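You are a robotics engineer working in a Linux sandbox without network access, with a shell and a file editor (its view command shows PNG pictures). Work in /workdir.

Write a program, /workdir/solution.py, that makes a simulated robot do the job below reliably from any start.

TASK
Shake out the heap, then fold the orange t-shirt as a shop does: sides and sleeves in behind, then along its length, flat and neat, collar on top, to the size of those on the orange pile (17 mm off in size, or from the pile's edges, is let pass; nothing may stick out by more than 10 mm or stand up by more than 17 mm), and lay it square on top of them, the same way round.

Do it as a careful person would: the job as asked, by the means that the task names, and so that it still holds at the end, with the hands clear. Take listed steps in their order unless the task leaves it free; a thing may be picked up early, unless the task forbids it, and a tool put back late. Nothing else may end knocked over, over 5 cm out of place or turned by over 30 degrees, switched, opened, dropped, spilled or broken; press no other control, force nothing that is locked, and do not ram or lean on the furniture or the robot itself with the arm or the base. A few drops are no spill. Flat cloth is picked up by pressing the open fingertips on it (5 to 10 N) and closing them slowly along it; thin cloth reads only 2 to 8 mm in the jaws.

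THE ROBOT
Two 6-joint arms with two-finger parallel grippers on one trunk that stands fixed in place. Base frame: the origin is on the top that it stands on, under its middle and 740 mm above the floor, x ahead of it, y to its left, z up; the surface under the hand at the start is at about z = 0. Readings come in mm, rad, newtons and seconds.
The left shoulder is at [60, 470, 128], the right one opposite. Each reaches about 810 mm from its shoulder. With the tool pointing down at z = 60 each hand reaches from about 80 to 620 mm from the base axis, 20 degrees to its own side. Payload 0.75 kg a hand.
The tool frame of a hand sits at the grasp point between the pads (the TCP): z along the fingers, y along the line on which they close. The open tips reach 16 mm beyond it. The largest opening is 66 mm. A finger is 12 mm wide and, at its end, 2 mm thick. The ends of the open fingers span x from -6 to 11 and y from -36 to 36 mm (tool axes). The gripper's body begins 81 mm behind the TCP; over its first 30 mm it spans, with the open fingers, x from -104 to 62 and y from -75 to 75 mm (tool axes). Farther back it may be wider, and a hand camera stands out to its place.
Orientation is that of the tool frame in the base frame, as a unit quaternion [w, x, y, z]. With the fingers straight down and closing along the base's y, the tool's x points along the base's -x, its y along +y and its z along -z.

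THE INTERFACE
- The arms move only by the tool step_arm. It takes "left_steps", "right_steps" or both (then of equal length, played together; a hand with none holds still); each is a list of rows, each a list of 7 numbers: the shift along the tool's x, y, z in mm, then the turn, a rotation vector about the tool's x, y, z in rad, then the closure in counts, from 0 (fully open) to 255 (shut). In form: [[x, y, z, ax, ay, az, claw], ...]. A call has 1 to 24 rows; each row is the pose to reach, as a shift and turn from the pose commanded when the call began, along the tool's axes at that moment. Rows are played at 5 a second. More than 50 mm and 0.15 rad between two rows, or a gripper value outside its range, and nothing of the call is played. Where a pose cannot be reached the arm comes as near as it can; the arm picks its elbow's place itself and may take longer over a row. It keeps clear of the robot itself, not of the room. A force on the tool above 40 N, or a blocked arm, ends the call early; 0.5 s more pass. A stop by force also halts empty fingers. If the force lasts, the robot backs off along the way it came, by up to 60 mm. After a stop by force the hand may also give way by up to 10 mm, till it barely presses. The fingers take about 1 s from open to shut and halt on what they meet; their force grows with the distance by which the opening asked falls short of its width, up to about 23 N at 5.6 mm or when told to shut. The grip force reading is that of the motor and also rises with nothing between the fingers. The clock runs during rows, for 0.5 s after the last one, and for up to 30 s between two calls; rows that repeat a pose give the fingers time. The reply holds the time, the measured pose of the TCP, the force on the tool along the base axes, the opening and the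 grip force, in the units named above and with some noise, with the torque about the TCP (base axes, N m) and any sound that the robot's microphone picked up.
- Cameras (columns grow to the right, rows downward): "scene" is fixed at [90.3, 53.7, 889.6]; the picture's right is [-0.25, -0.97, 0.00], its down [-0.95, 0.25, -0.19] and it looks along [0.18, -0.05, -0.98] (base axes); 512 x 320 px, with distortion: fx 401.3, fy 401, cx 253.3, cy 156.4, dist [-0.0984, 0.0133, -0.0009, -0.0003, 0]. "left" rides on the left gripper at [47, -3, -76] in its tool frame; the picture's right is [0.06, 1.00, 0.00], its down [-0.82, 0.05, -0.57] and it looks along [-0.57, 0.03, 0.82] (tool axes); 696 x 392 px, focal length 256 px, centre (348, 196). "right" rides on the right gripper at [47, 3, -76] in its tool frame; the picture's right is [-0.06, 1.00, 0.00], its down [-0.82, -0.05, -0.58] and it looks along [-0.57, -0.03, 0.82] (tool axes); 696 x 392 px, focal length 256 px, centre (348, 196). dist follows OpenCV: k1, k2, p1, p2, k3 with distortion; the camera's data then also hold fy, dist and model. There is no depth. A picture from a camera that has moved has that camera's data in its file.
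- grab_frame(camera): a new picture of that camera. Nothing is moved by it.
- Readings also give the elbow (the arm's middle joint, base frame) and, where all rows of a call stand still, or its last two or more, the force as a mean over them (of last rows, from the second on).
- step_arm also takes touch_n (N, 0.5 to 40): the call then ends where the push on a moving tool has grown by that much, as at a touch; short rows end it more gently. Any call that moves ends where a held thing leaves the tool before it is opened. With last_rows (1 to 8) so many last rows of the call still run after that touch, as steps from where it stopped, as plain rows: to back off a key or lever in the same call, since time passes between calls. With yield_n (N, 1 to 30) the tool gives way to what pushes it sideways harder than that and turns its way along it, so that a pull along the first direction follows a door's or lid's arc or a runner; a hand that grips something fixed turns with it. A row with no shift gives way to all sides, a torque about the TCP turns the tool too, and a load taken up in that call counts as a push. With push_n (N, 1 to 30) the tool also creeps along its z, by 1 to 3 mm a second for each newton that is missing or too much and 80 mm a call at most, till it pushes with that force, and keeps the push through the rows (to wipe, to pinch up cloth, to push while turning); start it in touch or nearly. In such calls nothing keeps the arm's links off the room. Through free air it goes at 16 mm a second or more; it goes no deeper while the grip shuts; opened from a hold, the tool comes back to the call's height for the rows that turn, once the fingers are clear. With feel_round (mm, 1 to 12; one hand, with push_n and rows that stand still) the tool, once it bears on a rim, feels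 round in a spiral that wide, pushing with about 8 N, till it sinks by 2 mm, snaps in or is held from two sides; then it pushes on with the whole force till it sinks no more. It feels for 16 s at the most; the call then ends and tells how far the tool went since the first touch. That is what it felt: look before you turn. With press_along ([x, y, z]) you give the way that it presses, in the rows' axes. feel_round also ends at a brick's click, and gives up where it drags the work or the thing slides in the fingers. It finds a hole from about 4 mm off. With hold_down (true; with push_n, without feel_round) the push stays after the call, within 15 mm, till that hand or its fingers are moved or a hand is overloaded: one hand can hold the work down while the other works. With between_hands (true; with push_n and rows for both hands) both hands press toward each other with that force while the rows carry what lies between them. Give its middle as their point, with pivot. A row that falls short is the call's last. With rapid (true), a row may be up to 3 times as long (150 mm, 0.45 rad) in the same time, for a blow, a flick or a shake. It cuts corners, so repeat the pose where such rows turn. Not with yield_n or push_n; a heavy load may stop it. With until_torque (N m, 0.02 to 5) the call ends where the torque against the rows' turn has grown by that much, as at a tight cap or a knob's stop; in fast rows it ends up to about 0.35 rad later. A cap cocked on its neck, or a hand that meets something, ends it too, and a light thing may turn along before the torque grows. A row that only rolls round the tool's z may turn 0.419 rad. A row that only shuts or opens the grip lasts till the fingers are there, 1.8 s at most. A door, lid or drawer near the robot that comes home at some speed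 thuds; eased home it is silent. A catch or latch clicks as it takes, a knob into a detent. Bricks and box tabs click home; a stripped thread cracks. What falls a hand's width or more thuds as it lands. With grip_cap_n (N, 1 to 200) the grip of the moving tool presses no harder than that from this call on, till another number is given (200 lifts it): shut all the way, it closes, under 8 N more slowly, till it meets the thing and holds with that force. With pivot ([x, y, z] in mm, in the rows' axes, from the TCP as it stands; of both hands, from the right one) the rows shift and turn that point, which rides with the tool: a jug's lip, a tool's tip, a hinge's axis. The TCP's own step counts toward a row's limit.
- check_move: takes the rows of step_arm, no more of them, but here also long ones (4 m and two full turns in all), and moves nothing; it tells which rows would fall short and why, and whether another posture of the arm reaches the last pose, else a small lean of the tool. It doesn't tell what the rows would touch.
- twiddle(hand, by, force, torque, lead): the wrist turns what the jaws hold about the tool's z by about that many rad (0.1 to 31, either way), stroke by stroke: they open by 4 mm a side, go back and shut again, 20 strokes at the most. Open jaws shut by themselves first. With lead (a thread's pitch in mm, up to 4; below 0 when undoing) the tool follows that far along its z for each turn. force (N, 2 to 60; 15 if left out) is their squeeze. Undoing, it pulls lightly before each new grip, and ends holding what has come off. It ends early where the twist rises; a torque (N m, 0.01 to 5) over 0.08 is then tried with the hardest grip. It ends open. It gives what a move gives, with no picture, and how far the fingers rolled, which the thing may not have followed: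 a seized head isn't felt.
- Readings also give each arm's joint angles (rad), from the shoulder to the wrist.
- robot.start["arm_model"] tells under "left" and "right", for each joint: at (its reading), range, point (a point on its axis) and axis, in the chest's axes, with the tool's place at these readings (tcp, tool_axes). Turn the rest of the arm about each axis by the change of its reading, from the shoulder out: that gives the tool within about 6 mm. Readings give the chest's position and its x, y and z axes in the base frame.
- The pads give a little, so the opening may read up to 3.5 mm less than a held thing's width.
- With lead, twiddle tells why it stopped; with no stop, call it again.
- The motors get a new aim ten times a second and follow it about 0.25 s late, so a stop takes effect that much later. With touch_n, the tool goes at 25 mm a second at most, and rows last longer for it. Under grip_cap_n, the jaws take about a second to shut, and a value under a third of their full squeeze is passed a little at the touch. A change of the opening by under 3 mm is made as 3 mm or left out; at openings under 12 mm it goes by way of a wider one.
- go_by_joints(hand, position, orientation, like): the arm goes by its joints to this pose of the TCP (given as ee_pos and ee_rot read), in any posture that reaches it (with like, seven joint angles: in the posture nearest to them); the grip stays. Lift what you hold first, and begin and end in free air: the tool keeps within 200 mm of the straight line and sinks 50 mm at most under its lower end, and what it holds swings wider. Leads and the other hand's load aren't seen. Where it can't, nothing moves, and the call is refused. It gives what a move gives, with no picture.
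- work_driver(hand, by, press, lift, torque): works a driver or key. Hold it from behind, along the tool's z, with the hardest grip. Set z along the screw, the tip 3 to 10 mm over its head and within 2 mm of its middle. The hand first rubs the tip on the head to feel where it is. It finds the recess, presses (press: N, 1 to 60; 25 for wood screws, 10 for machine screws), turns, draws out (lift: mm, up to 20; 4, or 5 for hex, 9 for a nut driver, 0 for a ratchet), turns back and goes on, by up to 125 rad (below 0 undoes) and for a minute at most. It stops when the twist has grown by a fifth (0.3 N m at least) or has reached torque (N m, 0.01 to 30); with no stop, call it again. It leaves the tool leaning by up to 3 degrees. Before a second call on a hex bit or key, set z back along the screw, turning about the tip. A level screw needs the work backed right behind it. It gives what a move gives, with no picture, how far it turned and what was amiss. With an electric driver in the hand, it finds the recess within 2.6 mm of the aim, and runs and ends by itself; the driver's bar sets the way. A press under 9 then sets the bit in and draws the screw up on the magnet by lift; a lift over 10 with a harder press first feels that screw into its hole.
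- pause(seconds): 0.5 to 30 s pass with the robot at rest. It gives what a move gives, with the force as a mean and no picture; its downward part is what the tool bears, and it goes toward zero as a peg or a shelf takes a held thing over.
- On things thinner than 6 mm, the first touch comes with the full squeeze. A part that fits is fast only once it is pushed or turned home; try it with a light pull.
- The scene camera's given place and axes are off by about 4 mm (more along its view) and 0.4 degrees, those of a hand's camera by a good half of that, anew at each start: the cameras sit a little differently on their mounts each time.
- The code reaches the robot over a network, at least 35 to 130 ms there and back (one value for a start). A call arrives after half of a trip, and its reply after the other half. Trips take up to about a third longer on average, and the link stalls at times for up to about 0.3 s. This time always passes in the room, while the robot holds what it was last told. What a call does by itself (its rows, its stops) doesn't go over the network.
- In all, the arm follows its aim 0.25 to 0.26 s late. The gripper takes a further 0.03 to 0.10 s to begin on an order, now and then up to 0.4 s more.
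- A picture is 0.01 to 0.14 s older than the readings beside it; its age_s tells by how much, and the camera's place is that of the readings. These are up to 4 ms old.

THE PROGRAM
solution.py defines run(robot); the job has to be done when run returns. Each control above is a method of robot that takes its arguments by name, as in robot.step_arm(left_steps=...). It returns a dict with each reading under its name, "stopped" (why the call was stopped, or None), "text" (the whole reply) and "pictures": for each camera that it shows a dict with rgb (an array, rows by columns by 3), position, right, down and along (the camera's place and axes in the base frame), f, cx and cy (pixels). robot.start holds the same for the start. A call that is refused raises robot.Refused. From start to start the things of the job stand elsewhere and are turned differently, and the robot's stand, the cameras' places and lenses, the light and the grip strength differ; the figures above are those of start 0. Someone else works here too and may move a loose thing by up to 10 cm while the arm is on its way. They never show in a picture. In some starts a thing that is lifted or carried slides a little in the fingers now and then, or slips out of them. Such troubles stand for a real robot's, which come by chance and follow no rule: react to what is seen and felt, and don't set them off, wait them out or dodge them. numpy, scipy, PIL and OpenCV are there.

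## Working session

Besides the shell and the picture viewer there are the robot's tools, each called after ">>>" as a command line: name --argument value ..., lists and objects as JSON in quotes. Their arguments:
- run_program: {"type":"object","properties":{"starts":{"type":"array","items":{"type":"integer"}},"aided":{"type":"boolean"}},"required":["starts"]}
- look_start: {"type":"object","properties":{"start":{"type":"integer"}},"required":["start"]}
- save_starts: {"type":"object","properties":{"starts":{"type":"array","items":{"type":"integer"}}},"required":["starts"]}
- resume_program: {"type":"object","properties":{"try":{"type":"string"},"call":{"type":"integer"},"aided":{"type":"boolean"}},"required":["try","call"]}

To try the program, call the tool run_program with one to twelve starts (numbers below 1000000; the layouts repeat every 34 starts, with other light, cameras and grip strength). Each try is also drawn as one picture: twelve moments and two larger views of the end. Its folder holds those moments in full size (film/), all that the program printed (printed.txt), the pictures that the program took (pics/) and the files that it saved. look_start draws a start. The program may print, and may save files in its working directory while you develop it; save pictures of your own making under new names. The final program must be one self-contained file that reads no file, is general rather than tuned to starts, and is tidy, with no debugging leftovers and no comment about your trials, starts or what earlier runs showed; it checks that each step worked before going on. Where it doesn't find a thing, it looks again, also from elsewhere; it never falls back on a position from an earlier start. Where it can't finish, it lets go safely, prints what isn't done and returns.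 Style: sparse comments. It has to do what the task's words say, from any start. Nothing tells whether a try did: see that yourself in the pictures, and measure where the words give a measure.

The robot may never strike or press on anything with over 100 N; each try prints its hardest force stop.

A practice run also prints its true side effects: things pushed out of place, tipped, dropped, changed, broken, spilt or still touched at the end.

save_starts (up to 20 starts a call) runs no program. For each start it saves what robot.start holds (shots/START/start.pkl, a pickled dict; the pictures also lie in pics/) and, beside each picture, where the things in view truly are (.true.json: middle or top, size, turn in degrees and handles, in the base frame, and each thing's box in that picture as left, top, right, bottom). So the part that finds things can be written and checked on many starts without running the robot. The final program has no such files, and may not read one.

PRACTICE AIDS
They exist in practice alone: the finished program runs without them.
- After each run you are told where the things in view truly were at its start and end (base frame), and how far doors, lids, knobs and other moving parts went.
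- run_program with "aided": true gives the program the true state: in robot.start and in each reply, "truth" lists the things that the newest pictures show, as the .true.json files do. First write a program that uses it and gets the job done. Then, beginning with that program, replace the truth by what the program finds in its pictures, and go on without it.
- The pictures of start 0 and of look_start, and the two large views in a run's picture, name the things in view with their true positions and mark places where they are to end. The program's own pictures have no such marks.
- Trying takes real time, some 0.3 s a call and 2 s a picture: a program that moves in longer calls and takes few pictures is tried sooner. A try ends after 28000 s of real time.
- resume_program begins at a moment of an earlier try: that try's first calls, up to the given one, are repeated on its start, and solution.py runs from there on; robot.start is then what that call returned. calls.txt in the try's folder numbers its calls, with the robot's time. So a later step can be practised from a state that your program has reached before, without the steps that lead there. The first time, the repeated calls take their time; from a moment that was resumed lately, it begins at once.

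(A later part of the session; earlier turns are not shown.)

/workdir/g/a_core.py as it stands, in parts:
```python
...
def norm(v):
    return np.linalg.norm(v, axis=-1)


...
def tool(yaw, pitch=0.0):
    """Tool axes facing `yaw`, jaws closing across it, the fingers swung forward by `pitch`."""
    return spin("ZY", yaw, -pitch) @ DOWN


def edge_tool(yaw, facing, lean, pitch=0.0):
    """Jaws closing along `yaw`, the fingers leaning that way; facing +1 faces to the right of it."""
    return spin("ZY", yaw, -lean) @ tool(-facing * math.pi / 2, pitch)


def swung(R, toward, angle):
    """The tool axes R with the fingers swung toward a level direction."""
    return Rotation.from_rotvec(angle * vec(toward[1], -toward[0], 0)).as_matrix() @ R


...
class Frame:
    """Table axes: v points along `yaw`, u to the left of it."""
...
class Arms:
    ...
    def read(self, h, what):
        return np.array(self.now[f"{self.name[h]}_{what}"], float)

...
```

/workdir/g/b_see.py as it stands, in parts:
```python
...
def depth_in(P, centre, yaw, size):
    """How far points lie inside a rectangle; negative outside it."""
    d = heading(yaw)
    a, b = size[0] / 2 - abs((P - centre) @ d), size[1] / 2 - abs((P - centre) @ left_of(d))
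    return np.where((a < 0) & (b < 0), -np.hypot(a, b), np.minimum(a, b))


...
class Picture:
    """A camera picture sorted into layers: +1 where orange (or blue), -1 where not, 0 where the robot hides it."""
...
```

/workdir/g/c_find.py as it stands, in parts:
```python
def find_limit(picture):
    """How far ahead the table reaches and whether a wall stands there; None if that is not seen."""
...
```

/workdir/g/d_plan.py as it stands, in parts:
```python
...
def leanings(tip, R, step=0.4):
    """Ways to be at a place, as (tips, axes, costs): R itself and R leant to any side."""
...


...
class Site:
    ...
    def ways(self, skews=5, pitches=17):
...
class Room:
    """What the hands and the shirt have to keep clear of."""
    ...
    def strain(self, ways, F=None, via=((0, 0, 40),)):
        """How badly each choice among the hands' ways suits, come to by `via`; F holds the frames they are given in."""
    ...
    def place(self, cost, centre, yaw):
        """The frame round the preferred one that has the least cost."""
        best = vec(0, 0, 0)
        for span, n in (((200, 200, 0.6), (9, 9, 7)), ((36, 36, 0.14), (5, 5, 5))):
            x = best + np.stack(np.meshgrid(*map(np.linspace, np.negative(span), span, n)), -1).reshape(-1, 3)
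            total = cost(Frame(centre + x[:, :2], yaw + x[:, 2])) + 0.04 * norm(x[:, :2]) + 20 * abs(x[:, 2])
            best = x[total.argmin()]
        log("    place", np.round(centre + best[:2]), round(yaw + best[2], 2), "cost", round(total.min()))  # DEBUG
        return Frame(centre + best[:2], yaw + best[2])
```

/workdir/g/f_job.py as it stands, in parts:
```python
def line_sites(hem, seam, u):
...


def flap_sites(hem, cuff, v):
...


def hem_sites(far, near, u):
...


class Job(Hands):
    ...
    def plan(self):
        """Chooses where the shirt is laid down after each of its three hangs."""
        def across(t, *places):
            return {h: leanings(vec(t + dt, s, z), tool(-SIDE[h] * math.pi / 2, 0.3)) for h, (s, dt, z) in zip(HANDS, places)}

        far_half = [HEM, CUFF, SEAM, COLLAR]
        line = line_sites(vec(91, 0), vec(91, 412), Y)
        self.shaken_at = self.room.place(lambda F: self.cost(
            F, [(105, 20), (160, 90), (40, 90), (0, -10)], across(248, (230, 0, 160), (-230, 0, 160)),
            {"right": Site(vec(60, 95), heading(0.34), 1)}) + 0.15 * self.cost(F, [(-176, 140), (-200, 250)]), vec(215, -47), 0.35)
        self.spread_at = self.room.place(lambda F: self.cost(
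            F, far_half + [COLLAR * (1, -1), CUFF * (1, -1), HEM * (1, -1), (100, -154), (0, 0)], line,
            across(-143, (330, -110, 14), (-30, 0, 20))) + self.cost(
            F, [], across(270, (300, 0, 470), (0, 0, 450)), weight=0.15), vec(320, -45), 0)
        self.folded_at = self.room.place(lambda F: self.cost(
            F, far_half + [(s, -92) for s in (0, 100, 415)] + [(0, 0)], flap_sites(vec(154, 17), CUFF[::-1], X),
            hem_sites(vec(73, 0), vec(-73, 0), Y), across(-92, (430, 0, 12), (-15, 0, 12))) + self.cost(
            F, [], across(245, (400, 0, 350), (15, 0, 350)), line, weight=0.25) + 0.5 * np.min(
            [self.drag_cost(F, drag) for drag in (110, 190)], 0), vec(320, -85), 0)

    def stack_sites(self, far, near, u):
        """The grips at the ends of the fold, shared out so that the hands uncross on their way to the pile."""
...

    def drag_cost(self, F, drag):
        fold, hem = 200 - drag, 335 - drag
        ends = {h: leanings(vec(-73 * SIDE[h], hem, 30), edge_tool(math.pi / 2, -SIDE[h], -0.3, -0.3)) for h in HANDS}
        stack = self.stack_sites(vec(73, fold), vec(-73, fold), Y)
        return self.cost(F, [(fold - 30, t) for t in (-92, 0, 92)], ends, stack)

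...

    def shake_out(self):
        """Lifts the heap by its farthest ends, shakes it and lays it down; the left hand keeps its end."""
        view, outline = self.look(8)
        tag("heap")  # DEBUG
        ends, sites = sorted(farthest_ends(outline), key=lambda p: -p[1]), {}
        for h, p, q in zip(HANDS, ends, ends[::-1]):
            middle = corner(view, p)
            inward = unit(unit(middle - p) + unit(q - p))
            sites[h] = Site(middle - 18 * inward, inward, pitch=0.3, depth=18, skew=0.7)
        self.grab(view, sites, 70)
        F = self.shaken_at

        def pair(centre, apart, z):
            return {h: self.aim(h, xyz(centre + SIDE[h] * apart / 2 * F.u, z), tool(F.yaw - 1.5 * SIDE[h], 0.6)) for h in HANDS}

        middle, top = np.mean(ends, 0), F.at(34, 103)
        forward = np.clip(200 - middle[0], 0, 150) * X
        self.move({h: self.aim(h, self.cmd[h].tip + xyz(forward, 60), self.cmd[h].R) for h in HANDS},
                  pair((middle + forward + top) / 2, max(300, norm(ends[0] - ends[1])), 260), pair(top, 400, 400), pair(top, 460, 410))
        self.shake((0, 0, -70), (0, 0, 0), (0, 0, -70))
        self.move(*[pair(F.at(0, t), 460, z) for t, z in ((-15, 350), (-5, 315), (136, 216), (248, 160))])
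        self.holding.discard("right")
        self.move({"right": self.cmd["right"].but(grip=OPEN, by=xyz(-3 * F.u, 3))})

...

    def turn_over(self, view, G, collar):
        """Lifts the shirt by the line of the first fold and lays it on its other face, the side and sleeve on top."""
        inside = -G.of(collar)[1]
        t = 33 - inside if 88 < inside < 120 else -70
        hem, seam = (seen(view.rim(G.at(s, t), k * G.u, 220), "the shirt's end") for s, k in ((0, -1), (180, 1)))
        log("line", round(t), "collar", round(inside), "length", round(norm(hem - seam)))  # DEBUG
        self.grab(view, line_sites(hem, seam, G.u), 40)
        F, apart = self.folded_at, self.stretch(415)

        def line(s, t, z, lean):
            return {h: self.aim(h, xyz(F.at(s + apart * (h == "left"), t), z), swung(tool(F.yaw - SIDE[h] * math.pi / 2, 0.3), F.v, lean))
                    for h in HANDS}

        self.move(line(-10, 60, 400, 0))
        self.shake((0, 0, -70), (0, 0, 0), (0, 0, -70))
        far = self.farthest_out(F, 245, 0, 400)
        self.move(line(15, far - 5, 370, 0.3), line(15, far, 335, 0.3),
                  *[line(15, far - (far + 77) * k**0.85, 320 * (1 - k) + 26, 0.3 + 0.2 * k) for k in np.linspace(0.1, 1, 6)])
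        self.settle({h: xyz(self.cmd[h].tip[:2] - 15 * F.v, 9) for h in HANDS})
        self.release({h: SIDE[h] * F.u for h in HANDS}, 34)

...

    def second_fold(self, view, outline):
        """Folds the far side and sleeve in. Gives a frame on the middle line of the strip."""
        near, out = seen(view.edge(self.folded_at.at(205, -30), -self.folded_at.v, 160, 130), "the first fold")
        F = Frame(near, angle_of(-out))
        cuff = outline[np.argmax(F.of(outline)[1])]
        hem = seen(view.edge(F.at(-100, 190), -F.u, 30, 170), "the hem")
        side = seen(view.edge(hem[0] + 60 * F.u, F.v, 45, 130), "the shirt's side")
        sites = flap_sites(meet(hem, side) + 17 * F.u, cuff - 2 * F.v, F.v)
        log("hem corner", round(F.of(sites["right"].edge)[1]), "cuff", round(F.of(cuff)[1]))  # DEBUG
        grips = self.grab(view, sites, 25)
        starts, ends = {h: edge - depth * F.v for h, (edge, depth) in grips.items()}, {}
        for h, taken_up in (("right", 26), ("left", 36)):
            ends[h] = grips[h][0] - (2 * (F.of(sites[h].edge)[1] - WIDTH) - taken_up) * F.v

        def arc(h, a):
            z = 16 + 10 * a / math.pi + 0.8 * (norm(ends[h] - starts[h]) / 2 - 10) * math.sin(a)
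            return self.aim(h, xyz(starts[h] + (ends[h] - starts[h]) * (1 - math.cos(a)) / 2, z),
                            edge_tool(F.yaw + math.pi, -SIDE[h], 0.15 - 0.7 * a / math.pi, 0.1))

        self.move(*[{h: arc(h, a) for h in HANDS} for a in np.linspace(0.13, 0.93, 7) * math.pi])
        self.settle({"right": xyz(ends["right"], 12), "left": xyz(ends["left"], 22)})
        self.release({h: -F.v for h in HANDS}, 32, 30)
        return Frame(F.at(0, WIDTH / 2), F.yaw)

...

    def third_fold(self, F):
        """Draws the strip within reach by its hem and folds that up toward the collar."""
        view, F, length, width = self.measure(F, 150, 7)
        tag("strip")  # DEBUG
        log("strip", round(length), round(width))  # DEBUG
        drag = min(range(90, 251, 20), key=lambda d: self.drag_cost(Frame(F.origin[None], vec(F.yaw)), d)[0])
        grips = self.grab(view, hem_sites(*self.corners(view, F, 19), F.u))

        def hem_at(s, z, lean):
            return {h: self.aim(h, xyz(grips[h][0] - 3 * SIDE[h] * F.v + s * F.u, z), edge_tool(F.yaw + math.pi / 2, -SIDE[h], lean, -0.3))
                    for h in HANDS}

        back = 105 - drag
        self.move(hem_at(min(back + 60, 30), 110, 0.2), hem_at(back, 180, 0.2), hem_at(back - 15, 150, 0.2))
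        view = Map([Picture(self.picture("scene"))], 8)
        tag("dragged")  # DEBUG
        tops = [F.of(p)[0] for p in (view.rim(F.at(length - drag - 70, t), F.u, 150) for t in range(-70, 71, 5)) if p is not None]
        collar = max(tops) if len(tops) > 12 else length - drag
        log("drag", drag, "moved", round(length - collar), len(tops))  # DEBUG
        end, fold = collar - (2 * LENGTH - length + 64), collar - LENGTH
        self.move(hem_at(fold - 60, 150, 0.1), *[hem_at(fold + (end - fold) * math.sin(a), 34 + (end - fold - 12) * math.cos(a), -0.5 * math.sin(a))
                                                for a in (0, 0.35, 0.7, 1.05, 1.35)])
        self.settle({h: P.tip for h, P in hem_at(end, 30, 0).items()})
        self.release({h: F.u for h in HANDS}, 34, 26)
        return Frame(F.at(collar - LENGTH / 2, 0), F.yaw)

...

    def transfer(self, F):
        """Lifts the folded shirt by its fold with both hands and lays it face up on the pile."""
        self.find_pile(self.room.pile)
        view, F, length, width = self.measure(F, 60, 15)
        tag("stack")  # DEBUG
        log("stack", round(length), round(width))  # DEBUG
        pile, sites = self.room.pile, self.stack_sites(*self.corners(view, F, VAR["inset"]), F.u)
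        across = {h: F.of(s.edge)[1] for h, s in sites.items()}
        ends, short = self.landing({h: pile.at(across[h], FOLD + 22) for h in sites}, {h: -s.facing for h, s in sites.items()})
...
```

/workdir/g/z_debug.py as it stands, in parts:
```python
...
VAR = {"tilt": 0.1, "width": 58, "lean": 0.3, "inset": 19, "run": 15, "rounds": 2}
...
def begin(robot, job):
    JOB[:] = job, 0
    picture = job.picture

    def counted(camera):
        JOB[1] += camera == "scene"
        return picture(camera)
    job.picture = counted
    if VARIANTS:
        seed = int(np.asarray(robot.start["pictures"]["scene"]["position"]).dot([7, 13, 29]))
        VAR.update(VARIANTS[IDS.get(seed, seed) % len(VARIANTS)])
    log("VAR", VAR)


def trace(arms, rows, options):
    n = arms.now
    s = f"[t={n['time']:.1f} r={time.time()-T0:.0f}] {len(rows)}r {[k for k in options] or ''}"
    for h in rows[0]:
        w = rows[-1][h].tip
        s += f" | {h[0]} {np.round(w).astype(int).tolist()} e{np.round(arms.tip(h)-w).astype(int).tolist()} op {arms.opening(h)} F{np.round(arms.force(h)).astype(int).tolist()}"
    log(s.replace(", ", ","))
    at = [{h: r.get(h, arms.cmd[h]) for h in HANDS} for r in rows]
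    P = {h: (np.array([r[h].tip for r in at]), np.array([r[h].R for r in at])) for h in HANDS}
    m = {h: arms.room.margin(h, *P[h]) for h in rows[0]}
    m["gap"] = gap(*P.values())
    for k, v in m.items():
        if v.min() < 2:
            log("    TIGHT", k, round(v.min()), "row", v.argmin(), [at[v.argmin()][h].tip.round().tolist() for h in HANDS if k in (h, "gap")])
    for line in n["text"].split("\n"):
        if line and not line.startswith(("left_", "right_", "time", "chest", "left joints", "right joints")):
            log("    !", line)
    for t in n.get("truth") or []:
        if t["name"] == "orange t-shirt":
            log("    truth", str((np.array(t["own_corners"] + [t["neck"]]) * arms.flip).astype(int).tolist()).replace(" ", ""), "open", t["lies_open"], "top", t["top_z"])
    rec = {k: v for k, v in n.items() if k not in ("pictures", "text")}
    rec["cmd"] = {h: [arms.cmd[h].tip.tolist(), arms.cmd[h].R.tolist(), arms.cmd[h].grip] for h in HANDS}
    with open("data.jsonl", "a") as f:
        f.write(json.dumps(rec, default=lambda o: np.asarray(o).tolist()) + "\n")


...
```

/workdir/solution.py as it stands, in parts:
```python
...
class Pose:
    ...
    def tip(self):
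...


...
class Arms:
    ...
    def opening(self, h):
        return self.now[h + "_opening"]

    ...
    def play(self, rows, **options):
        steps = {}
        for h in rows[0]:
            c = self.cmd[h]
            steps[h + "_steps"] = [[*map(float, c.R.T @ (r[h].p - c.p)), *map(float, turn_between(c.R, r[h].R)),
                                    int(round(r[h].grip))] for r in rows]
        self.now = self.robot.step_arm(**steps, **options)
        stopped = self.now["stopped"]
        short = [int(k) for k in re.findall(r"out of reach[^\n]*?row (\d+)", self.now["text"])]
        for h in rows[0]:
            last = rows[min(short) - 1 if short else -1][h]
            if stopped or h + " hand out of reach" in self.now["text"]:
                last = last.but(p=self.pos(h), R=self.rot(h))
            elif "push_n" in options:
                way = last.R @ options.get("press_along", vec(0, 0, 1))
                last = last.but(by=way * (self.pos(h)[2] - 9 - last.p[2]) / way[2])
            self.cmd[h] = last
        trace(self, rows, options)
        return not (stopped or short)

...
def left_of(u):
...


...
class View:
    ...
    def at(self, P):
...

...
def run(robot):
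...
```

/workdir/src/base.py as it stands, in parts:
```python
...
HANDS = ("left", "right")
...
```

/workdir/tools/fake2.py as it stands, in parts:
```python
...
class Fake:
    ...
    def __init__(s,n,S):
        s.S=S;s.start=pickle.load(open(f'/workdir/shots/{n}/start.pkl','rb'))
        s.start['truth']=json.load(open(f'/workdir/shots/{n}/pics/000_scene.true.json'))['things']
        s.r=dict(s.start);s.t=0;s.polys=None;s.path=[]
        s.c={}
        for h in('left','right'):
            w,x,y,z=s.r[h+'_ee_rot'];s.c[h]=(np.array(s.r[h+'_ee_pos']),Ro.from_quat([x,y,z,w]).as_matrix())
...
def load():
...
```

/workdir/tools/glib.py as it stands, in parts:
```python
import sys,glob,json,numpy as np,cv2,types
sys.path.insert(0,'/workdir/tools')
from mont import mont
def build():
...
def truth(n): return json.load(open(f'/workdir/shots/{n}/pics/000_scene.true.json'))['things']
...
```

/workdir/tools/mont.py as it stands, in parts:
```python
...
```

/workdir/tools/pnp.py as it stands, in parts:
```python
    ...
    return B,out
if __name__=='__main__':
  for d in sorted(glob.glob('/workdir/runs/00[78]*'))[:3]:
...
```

```bash
cd /workdir; cat > tools/build.py <<'E'
import glob,sys,re
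def source(debug=True):
    parts=[open(f).read() for f in sorted(glob.glob('/workdir/g/[a-y]_*.py'))]
    s=''.join(parts)
    if debug: return s+open('/workdir/g/z_debug.py').read()+(open('/workdir/g/z_variants.txt').read() if len(glob.glob('/workdir/g/z_variants.txt')) else '')
    return ''.join(l for l in s.splitlines(True) if '# DEBUG' not in l)
if __name__=='__main__':
    open('/workdir/solution.py','w').write(source('final' not in sys.argv))
E
cat > tools/fake3.py <<'E'
# kinematic stand-in with drawn pictures, to catch crashes and unreachable poses before a real try
import sys,pickle,json,numpy as np,os,cv2,types,time,traceback,io,contextlib
sys.path.insert(0,'/workdir/tools')
from scipy.spatial.transform import Rotation as Ro
import build,glib
CAM={'left':([47,-3,-76],[.06,1,0],[-.82,.05,-.57],[-.57,.03,.82]),'right':([47,3,-76],[-.06,1,0],[-.82,-.05,-.58],[-.57,-.03,.82])}
PILES={2:(20,-252,-3),8:(-40,-235,0),23:(-40,-250,0),24:(-96,-222,18),25:(-85,-200,0),26:(33,-202,-6),27:(-70,-235,-5)}
OR=(190,110,55)
class Fake:
    class Refused(Exception):pass
    def __init__(s,n,S):
        s.S=S;s.start=pickle.load(open(f'/workdir/shots/{n}/start.pkl','rb'));T=glib.truth(n)
        s.r=dict(s.start);s.t=0;s.c={};s.path=[];s.cloth=[];s.hook=None;s.cpu=0
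        for h in('left','right'):
            w,x,y,z=s.r[h+'_ee_rot'];s.c[h]=(np.array(s.r[h+'_ee_pos']),Ro.from_quat([x,y,z,w]).as_matrix())
        p=[t for t in T if t['name'].startswith('folded') and t['centre'][2]>30]
        x,y,a=(*p[0]['centre'][:2],p[0]['yaw']+90) if p else PILES[n%34]
        s.pile=S.Frame((x,y),np.radians(a))
        s.limit,s.wall=S.find_limit(S.Picture(glib.cam(f'/workdir/shots/{n}/pics/000_scene.png')))
        K=np.array(T[0]['own_corners'])[2:,:2];c=K.mean(0);d=(K[0]-c)*1.04;e=S.left_of(d)*.75
        s.cloth=[np.array([c+d,c+.5*d+.7*e,c+e,c-.5*d+.7*e,c-d,c-.5*d-.7*e,c-e,c+.5*d-.7*e])];s.lines=[]
    def step_arm(s,left_steps=None,right_steps=None,**o):
        r=dict(s.r);r['text']='';n=0;r['stopped']=None
        json.dumps([left_steps,right_steps,o])
        for h,st in(('left',left_steps),('right',right_steps)):
            if not st:continue
            n=len(st);assert n<=24
            p,R=s.c[h];pp,pR=p,R;k=3 if o.get('rapid') else 1
            for row in st:
                q=p+R@row[:3];Q=R@Ro.from_rotvec(row[3:6]).as_matrix()
                assert np.linalg.norm(q-pp)<=50*k and Ro.from_matrix(pR.T@Q).magnitude()<=.15*k and 0<=row[6]<=255
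                pp,pR=q,Q
            floor=50 if s.S.depth_in((q+16*Q[:,2])[:2],s.pile.origin,s.pile.yaw,(229,189))>0 else 0
            if 'push_n' in o:
                way=Q@o.get('press_along',np.array([0,0,1.]));q=q+way*(floor+16*-Q[2,2]-9-q[2])/way[2]
            s.c[h]=(q,Q);w=max(3,66*(1-row[6]/255));low=q[2]+16*Q[2,2]-w/2*abs(Q[2,1])+3-floor
            x,y,z,ww=Ro.from_matrix(Q).as_quat();r[h+'_ee_pos']=np.round(q+[0,0,3-min(low,0)],1).tolist();r[h+'_ee_rot']=[ww,x,y,z];r[h+'_opening']=round(w,1)
            r[h+'_force']=[0,0,3.5-min(low,0)]
        s.t+=n*.2+.6;r['time']=s.t;r['text']='time';s.r=r;return r
    def grab_frame(s,camera):
        t0=time.process_time()
        if s.hook:s.hook(camera)
        s.t+=.12;c=dict(s.start['pictures'][camera]);S=s.S
        if camera!='scene':
            Q=s.c[camera][1];o,a,b,d=map(np.array,CAM[camera]);c.update(position=np.array(s.r[camera+'_ee_pos'])+Q@o,right=Q@a,down=Q@b,along=Q@d)
        H,W=c['rgb'].shape[:2];uv=np.stack(np.meshgrid(np.arange(W),np.arange(H)),-1).reshape(-1,1,2).astype(float)
        K=np.array([[c['f'],0,c['cx']],[0,c.get('fy',c['f']),c['cy']],[0,0,1]])
        nn=cv2.undistortPoints(uv,K,None if c.get('dist') is None else np.array(c['dist'],float)).reshape(H,W,2)
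        D=nn[...,:1]*np.array(c['right'])+nn[...,1:]*np.array(c['down'])+np.array(c['along']);e=np.array(c['position'])
        on=lambda z:(e+D*((z-e[2])/np.minimum(D[...,2],-1e-3))[...,None])[...,:2]
        im=np.zeros((H,W,3),np.uint8);im[:]=(140,138,128);P=on(0)
        im[P[...,0]>s.limit-(6 if s.wall else 0)]=(100,99,92)
        if s.wall: im[P[...,0]>s.limit+6]=(135,133,124)
        im[S.depth_in(on(8),s.pile.origin,s.pile.yaw,S.BOARD)>0]=(60,90,125)
        m=np.zeros((2000,2000),np.uint8)
        for poly in s.cloth: cv2.fillPoly(m,[np.round(poly+1000).astype(np.int32)],255)
        for l in s.lines: cv2.polylines(m,[np.round(l+1000).astype(np.int32)],False,160,4)
        m=cv2.remap(m,np.clip(on(5)+1000,0,1999).astype(np.float32),None,cv2.INTER_LINEAR)
        im[m>100]=(np.array(OR)*(m[m>100,None]/255)).astype(np.uint8)
        for z in (19,30,41): im[S.depth_in(on(z),s.pile.origin,s.pile.yaw,S.PILE)>0]=OR
        P=on(50);im[(abs(S.norm(P-s.pile.at(0,115))-55)<3)&(S.depth_in(P,s.pile.origin,s.pile.yaw,S.PILE)>0)]=(150,85,42)
        c['rgb']=im;s.cpu+=time.process_time()-t0
        return {'pictures':{camera:c}}
def dry(n):
    d=f'/tmp/fk/{n}';os.makedirs(d,exist_ok=True);os.chdir(d)
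    for f in('log.txt','data.jsonl'):open(f,'w').close()
    S=types.ModuleType('S');exec(compile(build.source(),'all','exec'),S.__dict__);S.VAR['rounds']=1
    f=Fake(n,S);J=S.Job
    half=np.array([S.HEM,S.ARMPIT,S.CUFF_LOW,S.CUFF,S.SEAM,S.COLLAR,S.NAPE]);whole=np.r_[half,half[::-1]*[1,-1]]
    def draw(job,F,P,lines=()):
        f.cloth=[F.at(*np.array(P,float).T)*job.flip[:2]];f.lines=[F.at(*np.array(l).T)*job.flip[:2] for l in lines]
    def after(name,fn):
        old=getattr(J,name)
        def new(job,*a):
            r=old(job,*a);fn(job,r);return r
        setattr(J,name,new)
    after('shake_out',lambda j,r:draw(j,j.shaken_at,[(105,54),(-176,154),(-200,280),(230,280),(200,220),(175,250)]))
    after('spread',lambda j,r:draw(j,j.spread_at,whole))
    after('turn_over',lambda j,r:draw(j,j.folded_at,whole.clip((0,-92),999)))
    def strip(j,r):
        draw(j,j.folded_at,whole.clip((0,-92),(999,92)))
        def hook(cam):
            if cam=='scene' and j.holding:
                F=j.folded_at;drag=90-F.of(j.cmd['left'].tip[:2])[0]
                draw(j,S.Frame(F.at(-drag,0),F.yaw),whole.clip((150,-92),(999,92)));f.drag=drag;f.hook=None
        f.hook=hook
    after('second_fold',strip)
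    after('third_fold',lambda j,r:draw(j,S.Frame(j.folded_at.at(-f.drag,0),j.folded_at.yaw),whole.clip((205,-92),(999,92))))
    def gone(j,r): f.cloth=[]
    after('transfer',gone)
    t=time.process_time();out=io.StringIO()
    try:
        with contextlib.redirect_stdout(out): S.run(f)
    except Exception: out.write(traceback.format_exc()[-700:])
    L=open('log.txt').read().split('\n');tg='';res=[]
    for l in L:
        if l.startswith('=='):tg=l[3:].rsplit(' ',1)[0]
        if 'TIGHT' in l: res.append(tg+':'+l[9:])
    pl=' '.join(l.strip()[6:].replace('cost ','c') for l in L if 'place' in l)
    return f"{n} t={f.t:.0f} cpu={time.process_time()-t-f.cpu:.1f} lim {f.limit:.0f} pile {f.pile.origin.round()} {pl} {[l for l in L if l.startswith(('landing','drag','    hidden'))]} strains {[int(l.split()[-1]) for l in L if 'strain' in l]}\n"+''.join('      '+r+'\n' for r in res)+out.getvalue()
if __name__=='__main__':
    from multiprocessing import Pool
    ns=[int(a) for a in sys.argv[1:]] or list(range(34))
    with Pool(min(len(ns),os.cpu_count())) as p:
        for r in p.imap(dry,ns): print(r,end='')
E
nproc; export OMP_NUM_THREADS=1 OPENBLAS_NUM_THREADS=1; time python3 tools/fake3.py 26 0 12
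```

```text
2
26 t=204 cpu=5.9 lim 650 pile [  33. -202.] [197. -61.] 0.35 c1 [234. -63.] 0.07 c15 [ 256. -103.] -0.14 c41 ['drag 90 moved 89 29', 'landing short 0 100 cost 30'] strains [0, 0, 0, 1, 0, 15, 11, 7, 11, 10, 7, 5, 0, 0]
      : right -12 row 0 [[383.0, -479.0, 199.0]]
      landed: left -15 row 3 [[10.0, -122.0, 71.0]]
      landed: left -4 row 0 [[7.0, -122.0, 101.0]]
0 t=177 cpu=5.8 lim 646 pile [  99. -257.] [197. -61.] 0.35 c1 [ 238. -113.] 0.0 c13 [ 256. -103.] -0.14 c40 ['drag 130 moved 131 29', 'landing short 0 0 cost 20'] strains [0, 0, 0, 1, 0, 20, 13, 7, 10, 10, 6, 5]
      landed: left -2 row 3 [[-22.0, -172.0, 69.0]]
12 t=176 cpu=5.3 lim 556 pile [321. 254.] [151. -15.] 0.35 c3 [ 238. -113.] 0.0 c13 [270. -67.] -0.14 c29 ['drag 210 moved 211 29', 'landing short 0 0 cost 11'] strains [0, 0, 0, 0, 0, 11, 1, 0, 0, 0, 0, 0]
      : left -12 row 0 [[383.0, 478.0, 226.0]]
real	0m22.020s
user	0m31.092s
sys	0m2.365s
```

```bash
cd /workdir; cat > /tmp/t7.py <<'E'
import sys; sys.path.insert(0,'/workdir/tools')
from glib import *
S=build(); S.VAR={"width":58,"lean":.3}
import math
from numpy import pi
room=S.Room(); room.limit,room.wall=650,True; room.pile=S.Frame((33,-202),-.1)
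vec,X,Y=S.vec,S.X,S.Y
def across(t,*places): return {h:S.leanings(vec(t+dt,s,z),S.tool(-S.SIDE[h]*pi/2,.3)) for h,(s,dt,z) in zip(S.HANDS,places)}
job=S.Job.__new__(S.Job); job.room=room
sets={'line':S.line_sites(vec(91,0),vec(91,412),Y),'end2':across(-143,(330,-110,14),(-30,0,20)),'start2':across(270,(300,0,470),(0,0,450)),
'flap':S.flap_sites(vec(154,17),S.CUFF[::-1],X),'hem':S.hem_sites(vec(73,0),vec(-73,0),Y),'end3':across(-92,(430,0,12),(-15,0,12)),'start3':across(245,(400,0,350),(15,0,350))}
for drag in (90,130,190):
    sets[f'hemend{drag}']={h:S.leanings(vec(-73*S.SIDE[h],335-drag,30),S.edge_tool(pi/2,-S.SIDE[h],-.3,-.3)) for h in S.HANDS}
    sets[f'stack{drag}']=job.stack_sites(vec(73,200-drag),vec(-73,200-drag),Y)
F=S.Frame(np.array([(320,-45),(280,-45),(240,-63),(320,-85),(290,-85),(256,-103.)]),np.array([0,0,0,0,0,-.14]))
for k,p in sets.items():
    print(k,room.strain({h:w.ways(3,5) if isinstance(w,S.Site) else w for h,w in p.items()},F,via=()).min((-1,-2)).round(), room.strain({h:w.ways() if isinstance(w,S.Site) else w for h,w in p.items()},F,via=()).min((-1,-2)).round())
E
python3 /tmp/t7.py
```

```text
line [2. 2. 2. 2. 2. 2.] [0. 0. 0. 0. 0. 0.]
end2 [10. 10. 10. 10. 10. 10.] [10. 10. 10. 10. 10. 10.]
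start2 [104.  51.  51.  68.  57.  52.] [104.  51.  51.  68.  57.  52.]
flap [12.  5.  0. 12.  0.  1.] [11.  2.  0. 10.  0.  1.]
hem [5. 2. 5. 2. 2. 2.] [1. 0. 0. 0. 0. 0.]
end3 [10. 10. 14. 10. 10.  2.] [10. 10. 14. 10. 10.  2.]
start3 [38. 32. 28. 37. 32. 28.] [38. 32. 28. 37. 32. 28.]
hemend90 [116.  60.  28.  29.  28.  22.] [116.  60.  28.  29.  28.  22.]
stack90 [10.  7.  1. 14. 10. 21.] [ 6.  2.  1. 11.  8. 10.]
hemend130 [29. 28. 22. 26. 22. 20.] [29. 28. 22. 26. 22. 20.]
stack130 [14. 14. 18. 18. 14. 29.] [11.  7.  9. 16. 12. 12.]
hemend190 [22. 22. 20. 22. 20. 14.] [22. 22. 20. 22. 20. 14.]
stack190 [ 24.  27.  40. 104.  62.  76.] [20. 17. 17. 53. 48. 51.]
```

```bash
cd /workdir; python3 - <<'E'
s=open('g/f_job.py').read()
s=s.replace('''        def across(t, *places):
            return {h: leanings(vec(t + dt, s, z), tool(-SIDE[h] * math.pi / 2, 0.3)) for h, (s, dt, z) in zip(HANDS, places)}
''','''        def across(lean, *tips):
            return {h: leanings(vec(*tip), swung(tool(-SIDE[h] * math.pi / 2, 0.3), X, lean)) for h, tip in zip(HANDS, tips)}
''')
s=s.replace("across(248, (230, 0, 160), (-230, 0, 160))","across(0, (248, 230, 160), (248, -230, 160))")
s=s.replace("across(-143, (330, -110, 14), (-30, 0, 20))","across(0, (-250, 330, 14), (-143, -30, 20))")
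s=s.replace("across(270, (300, 0, 470), (0, 0, 450)), weight=0.15","across(0.9, (270, 300, 470), (270, 0, 450)), weight=0.12")
s=s.replace("across(-92, (430, 0, 12), (-15, 0, 12))","across(0.4, (-92, 430, 12), (-92, -15, 12))")
s=s.replace("across(245, (400, 0, 350), (15, 0, 350)), line, weight=0.25","across(0.6, (245, 400, 350), (245, 15, 350)), line, weight=0.2")
s=s.replace("edge_tool(math.pi / 2, -SIDE[h], -0.3, -0.3)) for h in HANDS}","edge_tool(math.pi / 2, -SIDE[h], 0, -0.3), 0.3) for h in HANDS}")
s=s.replace("vec(320, -45), 0)","vec(300, -45), 0)").replace("vec(320, -85), 0)","vec(290, -75), 0)")
open('g/f_job.py','w').write(s)
s=open('g/d_plan.py').read()
s=s.replace("0.04 * norm(x[:, :2]) + 20 * abs(x[:, 2])","0.06 * norm(x[:, :2]) + 30 * abs(x[:, 2])")
open('g/d_plan.py','w').write(s)
E
export OMP_NUM_THREADS=1 OPENBLAS_NUM_THREADS=1; time python3 tools/fake3.py > /tmp/dry.txt; sed 's/\.0\b//g' /tmp/dry.txt | cut -c1-260
```

```text
0 t=177 cpu=5.4 lim 646 pile [  99. -257.] [197. -61.] 0.35 c1 [282. -63.] 0.13 c10 [290. -93.] 0 c36 ['drag 130 moved 131 29', 'landing short 0 0 cost 20'] strains [0, 0, 0, 0, 2, 20, 13, 7, 10, 10, 5, 5]
      stack: gap -4 row 17 [[361, -2, 119], [215, -2, 119]]
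      landed: left -2 row 3 [[-23, -171, 69]]
1 t=173 cpu=5.4 lim 562 pile [345. 298.] [201. -47.] 0.35 c2 [ 264. -109.] 0 c9 [272. -75.] -0.14 c26 ['drag 210 moved 210 29', 'landing short 0 0 cost 25'] strains [0, 0, 0, 1, 0, 25, 1, 0, 0, 0, 0, 21]
      : right -11 row 0 [[383, -478, 199]]
2 t=203 cpu=6.1 lim 598 pile [  20. -252.] [165. -47.] 0.35 c3 [282. -63.] 0.13 c10 [204. -57.] 0.34 c37 ['drag 170 moved 172 29', 'landing short 0 80 cost 34'] strains [0, 0, 0, 1, 3, 20, 1, 0, 0, 0, 0, 5, 0, 0]
      : right -12 row 0 [[383, -478, 199]]
      flat: left 2 row 15 [[57, 355, 112]]
      landed: left -5 row 3 [[-25, -181, 69]]
3 t=194 cpu=6.1 lim 742 pile [ 150. -202.] [201. -47.] 0.35 c1 [318. -45.] 0 c17 [272. -57.] -0.14 c36 ['drag 110 moved 110 29', 'landing short 0 100 cost 21'] strains [4, 0, 0, 0, 0, 6, 7, 5, 5, 0, 0, 0, 0, 0]
      landed: left -1 row 3 [[121, -133, 74]]
4 t=194 cpu=5 lim 550 pile [  -7. -217.] [115. -47.] 0.35 c6 [ 300. -127.] 0 c10 [204. -57.] 0.34 c37 ['drag 150 moved 151 29', 'landing short 0 200 cost 30'] strains [0, 0, 0, 1, 3, 10, 1, 0, 0, 0, 0, 0, 0, 0]
      landed: left -6 row 3 [[43, -133, 69]]
5 t=196 cpu=4.9 lim 552 pile [341. 236.] [201. -47.] 0.35 c4 [282. -63.] 0.13 c10 [276. -57.] -0.07 c32 ['drag 170 moved 170 29', 'landing short 0 160 cost 24'] strains [0, 0, 0, 1, 0, 6, 1, 0, 0, 0, 0, 0, 0, 0]
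6 t=197 cpu=4.8 lim 542 pile [314. 333.] [201. -47.] 0.35 c1 [282. -63.] 0.13 c10 [290. -75.] 0 c27 ['drag 190 moved 189 29', 'landing short -60 0 cost 35'] strains [0, 0, 0, 1, 0, 8, 1, 0, 0, 0, 0, 9, 0, 0]
7 t=180 cpu=4.8 lim 504 pile [315. 154.] [165. -97.] 0.35 c10 [282. -27.] 0.2 c12 [190. -25.] 0.2 c44 ['drag 190 moved 190 29', 'landing short 0 0 cost 2'] strains [11, 0, 0, 1, 2, 2, 3, 0, 0, 0, 0, 2]
      : left -12 row 0 [[384, 478, 263]]
      flat: left -11 row 17 [[99, 400, 108]]
      flat: left -2 row 0 [[46, 434, 131]]
8 t=205 cpu=5 lim 548 pile [ -40. -235.] [115. -47.] 0.35 c6 [282. -63.] 0.13 c10 [204. -57.] 0.34 c37 ['drag 170 moved 170 29', 'landing short 0 120 cost 38'] strains [0, 0, 0, 1, 4, 22, 1, 0, 0, 1, 5, 5, 0, 0]
      : left -17 row 0 [[384, 388, 228]]
      flat: left 1 row 15 [[57, 356, 112]]
      landed: left -29 row 3 [[-52, -164, 71]]
      landed: left -13 row 0 [[-56, -164, 101]]
9 t=196 cpu=5 lim 690 pile [  78. -217.] [201. -47.] 0.35 c1 [282. -63.] 0.13 c10 [272. -75.] -0.14 c36 ['drag 90 moved 90 29', 'landing short 0 140 cost 23'] strains [4, 0, 0, 1, 0, 6, 7, 5, 5, 5, 5, 5, 0, 0]
      landed: left -1 row 3 [[99, -144, 74]]
10 t=177 cpu=5 lim 742 pile [ 120. -252.] [197. -61.] 0.35 c1 [300. -81.] 0.13 c11 [290. -93.] 0 c36 ['drag 130 moved 130 29', 'landing short 0 0 cost 20'] strains [6, 0, 0, 0, 2, 20, 13, 7, 10, 10, 5, 5]
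      stack: gap -4 row 17 [[361, -2, 119], [216, -2, 119]]
11 t=176 cpu=5 lim 752 pile [ 181. -209.] [201. -47.] 0.35 c1 [300. -45.] 0 c15 [272. -75.] -0.14 c36 ['drag 90 moved 90 29', 'landing short 0 0 cost 13'] strains [0, 0, 0, 1, 0, 13, 7, 5, 5, 5, 0, 5]
      landed: left -19 row 3 [[65, -132, 74]]
      landed: left -5 row 0 [[62, -132, 104]]
12 t=176 cpu=4.6 lim 556 pile [321. 254.] [183. -11.] 0.35 c3 [282. -63.] 0.13 c10 [290. -75.] 0 c27 ['drag 190 moved 189 29', 'landing short 0 0 cost 11'] strains [0, 1, 0, 1, 0, 11, 1, 0, 0, 0, 0, 0]
      : left -12 row 0 [[383, 478, 226]]
13 t=194 cpu=4.7 lim 560 pile [324. 267.] [201. -47.] 0.35 c2 [282. -63.] 0.13 c10 [272. -75.] -0.14 c27 ['drag 210 moved 211 29', 'landing short 0 120 cost 22'] strains [0, 0, 0, 1, 0, 6, 1, 0, 0, 0, 0, 0, 0, 0]
14 t=174 cpu=4.8 lim 742 pile [ 190. -245.] [197. -61.] 0.35 c1 [250. -77.] 0.07 c9 [204. -57.] 0.34 c37 ['drag 170 moved 172 29', 'landing short 0 0 cost 16'] strains [11, 0, 0, 1, 3, 16, 1, 0, 0, 0, 0, 5]
      landed: left -10 row 3 [[58, -190, 71]]
      landed: left -1 row 0 [[55, -191, 101]]
15 t=180 cpu=4.7 lim 514 pile [252. 191.] [151. -15.] 0.35 c8 [268. -63.] 0.14 c10 [208. -43.] 0.2 c43 ['drag 170 moved 171 29', 'landing short 0 0 cost 9'] strains [11, 0, 0, 1, 0, 9, 2, 0, 0, 0, 0, 0]
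      : left -12 row 0 [[384, 478, 262]]
      flat: left -1 row 18 [[112, 383, 103]]
      flat: left -11 row 0 [[61, 419, 132]]
16 t=176 cpu=4.8 lim 698 pile [  89. -270.] [197. -61.] 0.35 c1 [ 300. -127.] 0 c10 [290. -93.] 0 c36 ['drag 130 moved 130 29', 'landing short 0 0 cost 26'] strains [0, 0, 0, 0, 2, 26, 13, 7, 10, 10, 7, 5]
      : right -17 row 0 [[387, -476, 273]]
      stack: gap -4 row 17 [[359, -1, 119], [214, -2, 119]]
      landed: left -2 row 3 [[-31, -181, 69]]
17 t=195 cpu=4.9 lim 742 pile [ 164. -238.] [197. -61.] 0.35 c1 [282. -63.] 0.13 c11 [272. -75.] -0.14 c36 ['drag 90 moved 90 29', 'landing short 90 0 cost 50'] strains [4, 0, 0, 1, 0, 17, 9, 7, 10, 10, 7, 5, 8, 0]
18 t=194 cpu=4.7 lim 534 pile [  -3. -210.] [101. -47.] 0.35 c7 [300. -81.] 0.13 c12 [222. -57.] 0.34 c41 ['drag 130 moved 131 29', 'landing short 0 200 cost 29'] strains [0, 0, 0, 2, 4, 9, 2, 0, 0, 0, 0, 0, 0, 0]
      flat: left -1 row 14 [[75, 354, 112]]
      landed: left -14 row 3 [[66, -130, 71]]
      landed: left -2 row 0 [[62, -131, 101]]
19 t=208 cpu=4.9 lim 598 pile [   6. -219.] [165. -47.] 0.35 c3 [300. -81.] 0.13 c11 [204. -57.] 0.2 c40 ['drag 170 moved 169 29', 'landing short 0 100 cost 28'] strains [4, 0, 0, 0, 0, 13, 5, 0, 0, 0, 5, 5, 0, 0]
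      flat: left -11 row 0 [[57, 407, 131]]
      landed: left -11 row 3 [[-37, -161, 71]]
      landed: left 0 row 0 [[-40, -161, 101]]
      laid: right -44 row 20 [[-65, -230, 200]]
      pulled: right -46 row 8 [[-98, -237, 187]]
20 t=194 cpu=4.8 lim 552 pile [351. 309.] [201. -47.] 0.35 c1 [ 264. -109.] 0 c9 [290. -75.] 0 c27 ['drag 190 moved 192 29', 'landing short 0 200 cost 27'] strains [0, 0, 0, 1, 0, 7, 1, 0, 0, 0, 0, 5, 0, 0]
      : right -11 row 0 [[383, -478, 199]]
21 t=196 cpu=4.7 lim 554 pile [309. 376.] [197. -61.] 0.35 c1 [ 264. -109.] 0 c9 [290. -75.] 0 c27 ['drag 190 moved 190 29', 'landing short 0 200 cost 40'] strains [0, 0, 0, 1, 0, 20, 1, 0, 0, 0, 0, 0, 0, 0]
      : right -11 row 0 [[383, -478, 199]]
      landed: left -26 row 3 [[282, -157, 185]]
22 t=178 cpu=4.9 lim 554 pile [331. 136.] [165. -79.] 0.35 c10 [250.   5.] 0.07 c24 [190. -25.] 0.2 c47 ['drag 190 moved 189 29', 'landing short 0 0 cost 2'] strains [1, 0, 0, 1, 2, 2, 2, 0, 0, 0, 0, 0]
      : left -12 row 0 [[384, 478, 257]]
      flat: left -16 row 18 [[96, 401, 105]]
      flat: left -1 row 0 [[46, 435, 131]]
23 t=208 cpu=5.6 lim 546 pile [ -40. -250.] [115. -47.] 0.35 c6 [ 282. -145.] 0 c11 [ 190. -111.] 0.07 c57 ['    hidden [147. 274.]', '    hidden [150. 276.]', 'drag 110 moved 108 29', 'landing short 0 100 cost 37'] strains [0, 0, 0, 0, 14, 22, 11, 0, 2, 5, 5,
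      landed: left -22 row 3 [[-75, -186, 71]]
      landed: left -9 row 0 [[-78, -186, 101]]
24 t=200 cpu=5.4 lim 496 pile [ -96. -222.] [ 65. -47.] 0.35 c9 [ 232. -109.] 0 c10 [190. -75.] 0.27 c36 ['drag 150 moved 151 29', 'landing short 120 0 cost 45'] strains [0, 0, 0, 0, 7, 6, 2, 0, 5, 0, 0, 5, 0, 0]
      flat: left 0 row 14 [[73, 344, 112]]
      dragged: left 0 row 8 [[82, 17, 146]]
25 t=206 cpu=5.3 lim 532 pile [ -85. -200.] [101. -47.] 0.35 c7 [ 268. -109.] 0 c9 [204. -57.] 0.34 c37 ['drag 170 moved 170 29', 'landing short 0 200 cost 45'] strains [0, 0, 0, 1, 4, 25, 1, 0, 0, 0, 3, 5, 0, 0]
      landed: left -9 row 3 [[-17, -129, 71]]
      landed: left -1 row 0 [[-20, -129, 101]]
26 t=204 cpu=4.8 lim 650 pile [  33. -202.] [197. -61.] 0.35 c1 [282. -63.] 0.13 c10 [290. -93.] 0 c37 ['drag 130 moved 130 29', 'landing short 0 100 cost 30'] strains [0, 0, 0, 0, 3, 15, 12, 10, 11, 11, 7, 5, 0, 0]
      : right -12 row 0 [[383, -479, 199]]
      stack: gap -4 row 17 [[362, 2, 119], [216, 3, 119]]
      landed: left -17 row 3 [[10, -119, 71]]
      landed: left -6 row 0 [[7, -119, 101]]
27 t=205 cpu=4.8 lim 540 pile [ -70. -235.] [115. -47.] 0.35 c6 [ 268. -109.] 0 c9 [204. -57.] 0.34 c37 ['drag 170 moved 169 29', 'landing short 0 200 cost 40'] strains [0, 0, 0, 1, 4, 20, 1, 0, 0, 2, 5, 5, 0, 0]
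28 t=218 cpu=5.3 lim 548 pile [351. 392.] [197. -61.] 0.35 c1 [282. -63.] 0.13 c10 [290. -75.] 0 c27 ['drag 190 moved 190 29', 'landing short -60 200 cost 56'] strains [0, 0, 0, 1, 0, 9, 1, 0, 0, 0, 0, 0, 0, 0, 0, 0]
29 t=195 cpu=5.4 lim 606 pile [  46. -238.] [183. -47.] 0.35 c3 [282. -63.] 0.13 c10 [204. -57.] 0.34 c37 ['drag 170 moved 170 29', 'landing short 0 200 cost 28'] strains [0, 0, 0, 1, 3, 8, 1, 0, 0, 0, 0, 1, 0, 0]
      flat: left 2 row 15 [[57, 354, 112]]
      landed: left -8 row 3 [[115, -158, 74]]
      landed: left 1 row 0 [[111, -158, 104]]
30 t=196 cpu=5 lim 552 pile [327. 384.] [197. -61.] 0.35 c1 [ 264. -109.] 0 c9 [290. -75.] 0 c27 ['drag 190 moved 190 29', 'landing short -120 0 cost 51'] strains [0, 0, 0, 1, 0, 12, 1, 0, 0, 0, 0, 5, 0, 0]
31 t=182 cpu=5.6 lim 760 pile [ 199. -219.] [201. -47.] 0.35 c1 [382. -95.] -0.13 c19 [276. -57.] -0.13 c46 ['    hidden [270. 324.]', '    hidden [270. 324.]', 'drag 110 moved 112 29', 'landing short 0 0 cost 15'] strains [0, 0, 0, 0, 0, 15, 8, 5, 5, 5, 0, 0]
      landed: left -1 row 3 [[54, -190, 69]]
32 t=177 cpu=5.5 lim 558 pile [351. 156.] [201. -61.] 0.35 c9 [300. -45.] 0.2 c14 [190. -61.] 0.27 c38 ['drag 150 moved 151 29', 'landing short 0 0 cost 4'] strains [7, 0, 0, 0, 2, 4, 2, 0, 0, 0, 0, 10]
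      : left -12 row 0 [[384, 478, 255]]
      flat: left -7 row 17 [[73, 357, 112]]
33 t=205 cpu=5.4 lim 594 pile [ -23. -249.] [165. -47.] 0.35 c3 [ 264. -109.] 0 c9 [204. -57.] 0.34 c37 ['drag 170 moved 170 29', 'landing short 0 120 cost 38'] strains [0, 0, 0, 1, 2, 22, 1, 0, 0, 0, 3, 5, 0, 0]
      landed: left 1 row 3 [[-39, -178, 71]]
      laid: right -45 row 19 [[-91, -253, 207]]
      pulled: right -45 row 9 [[-122, -256, 192]]
real	2m45.277s
user	5m9.606s
sys	0m14.507s
```

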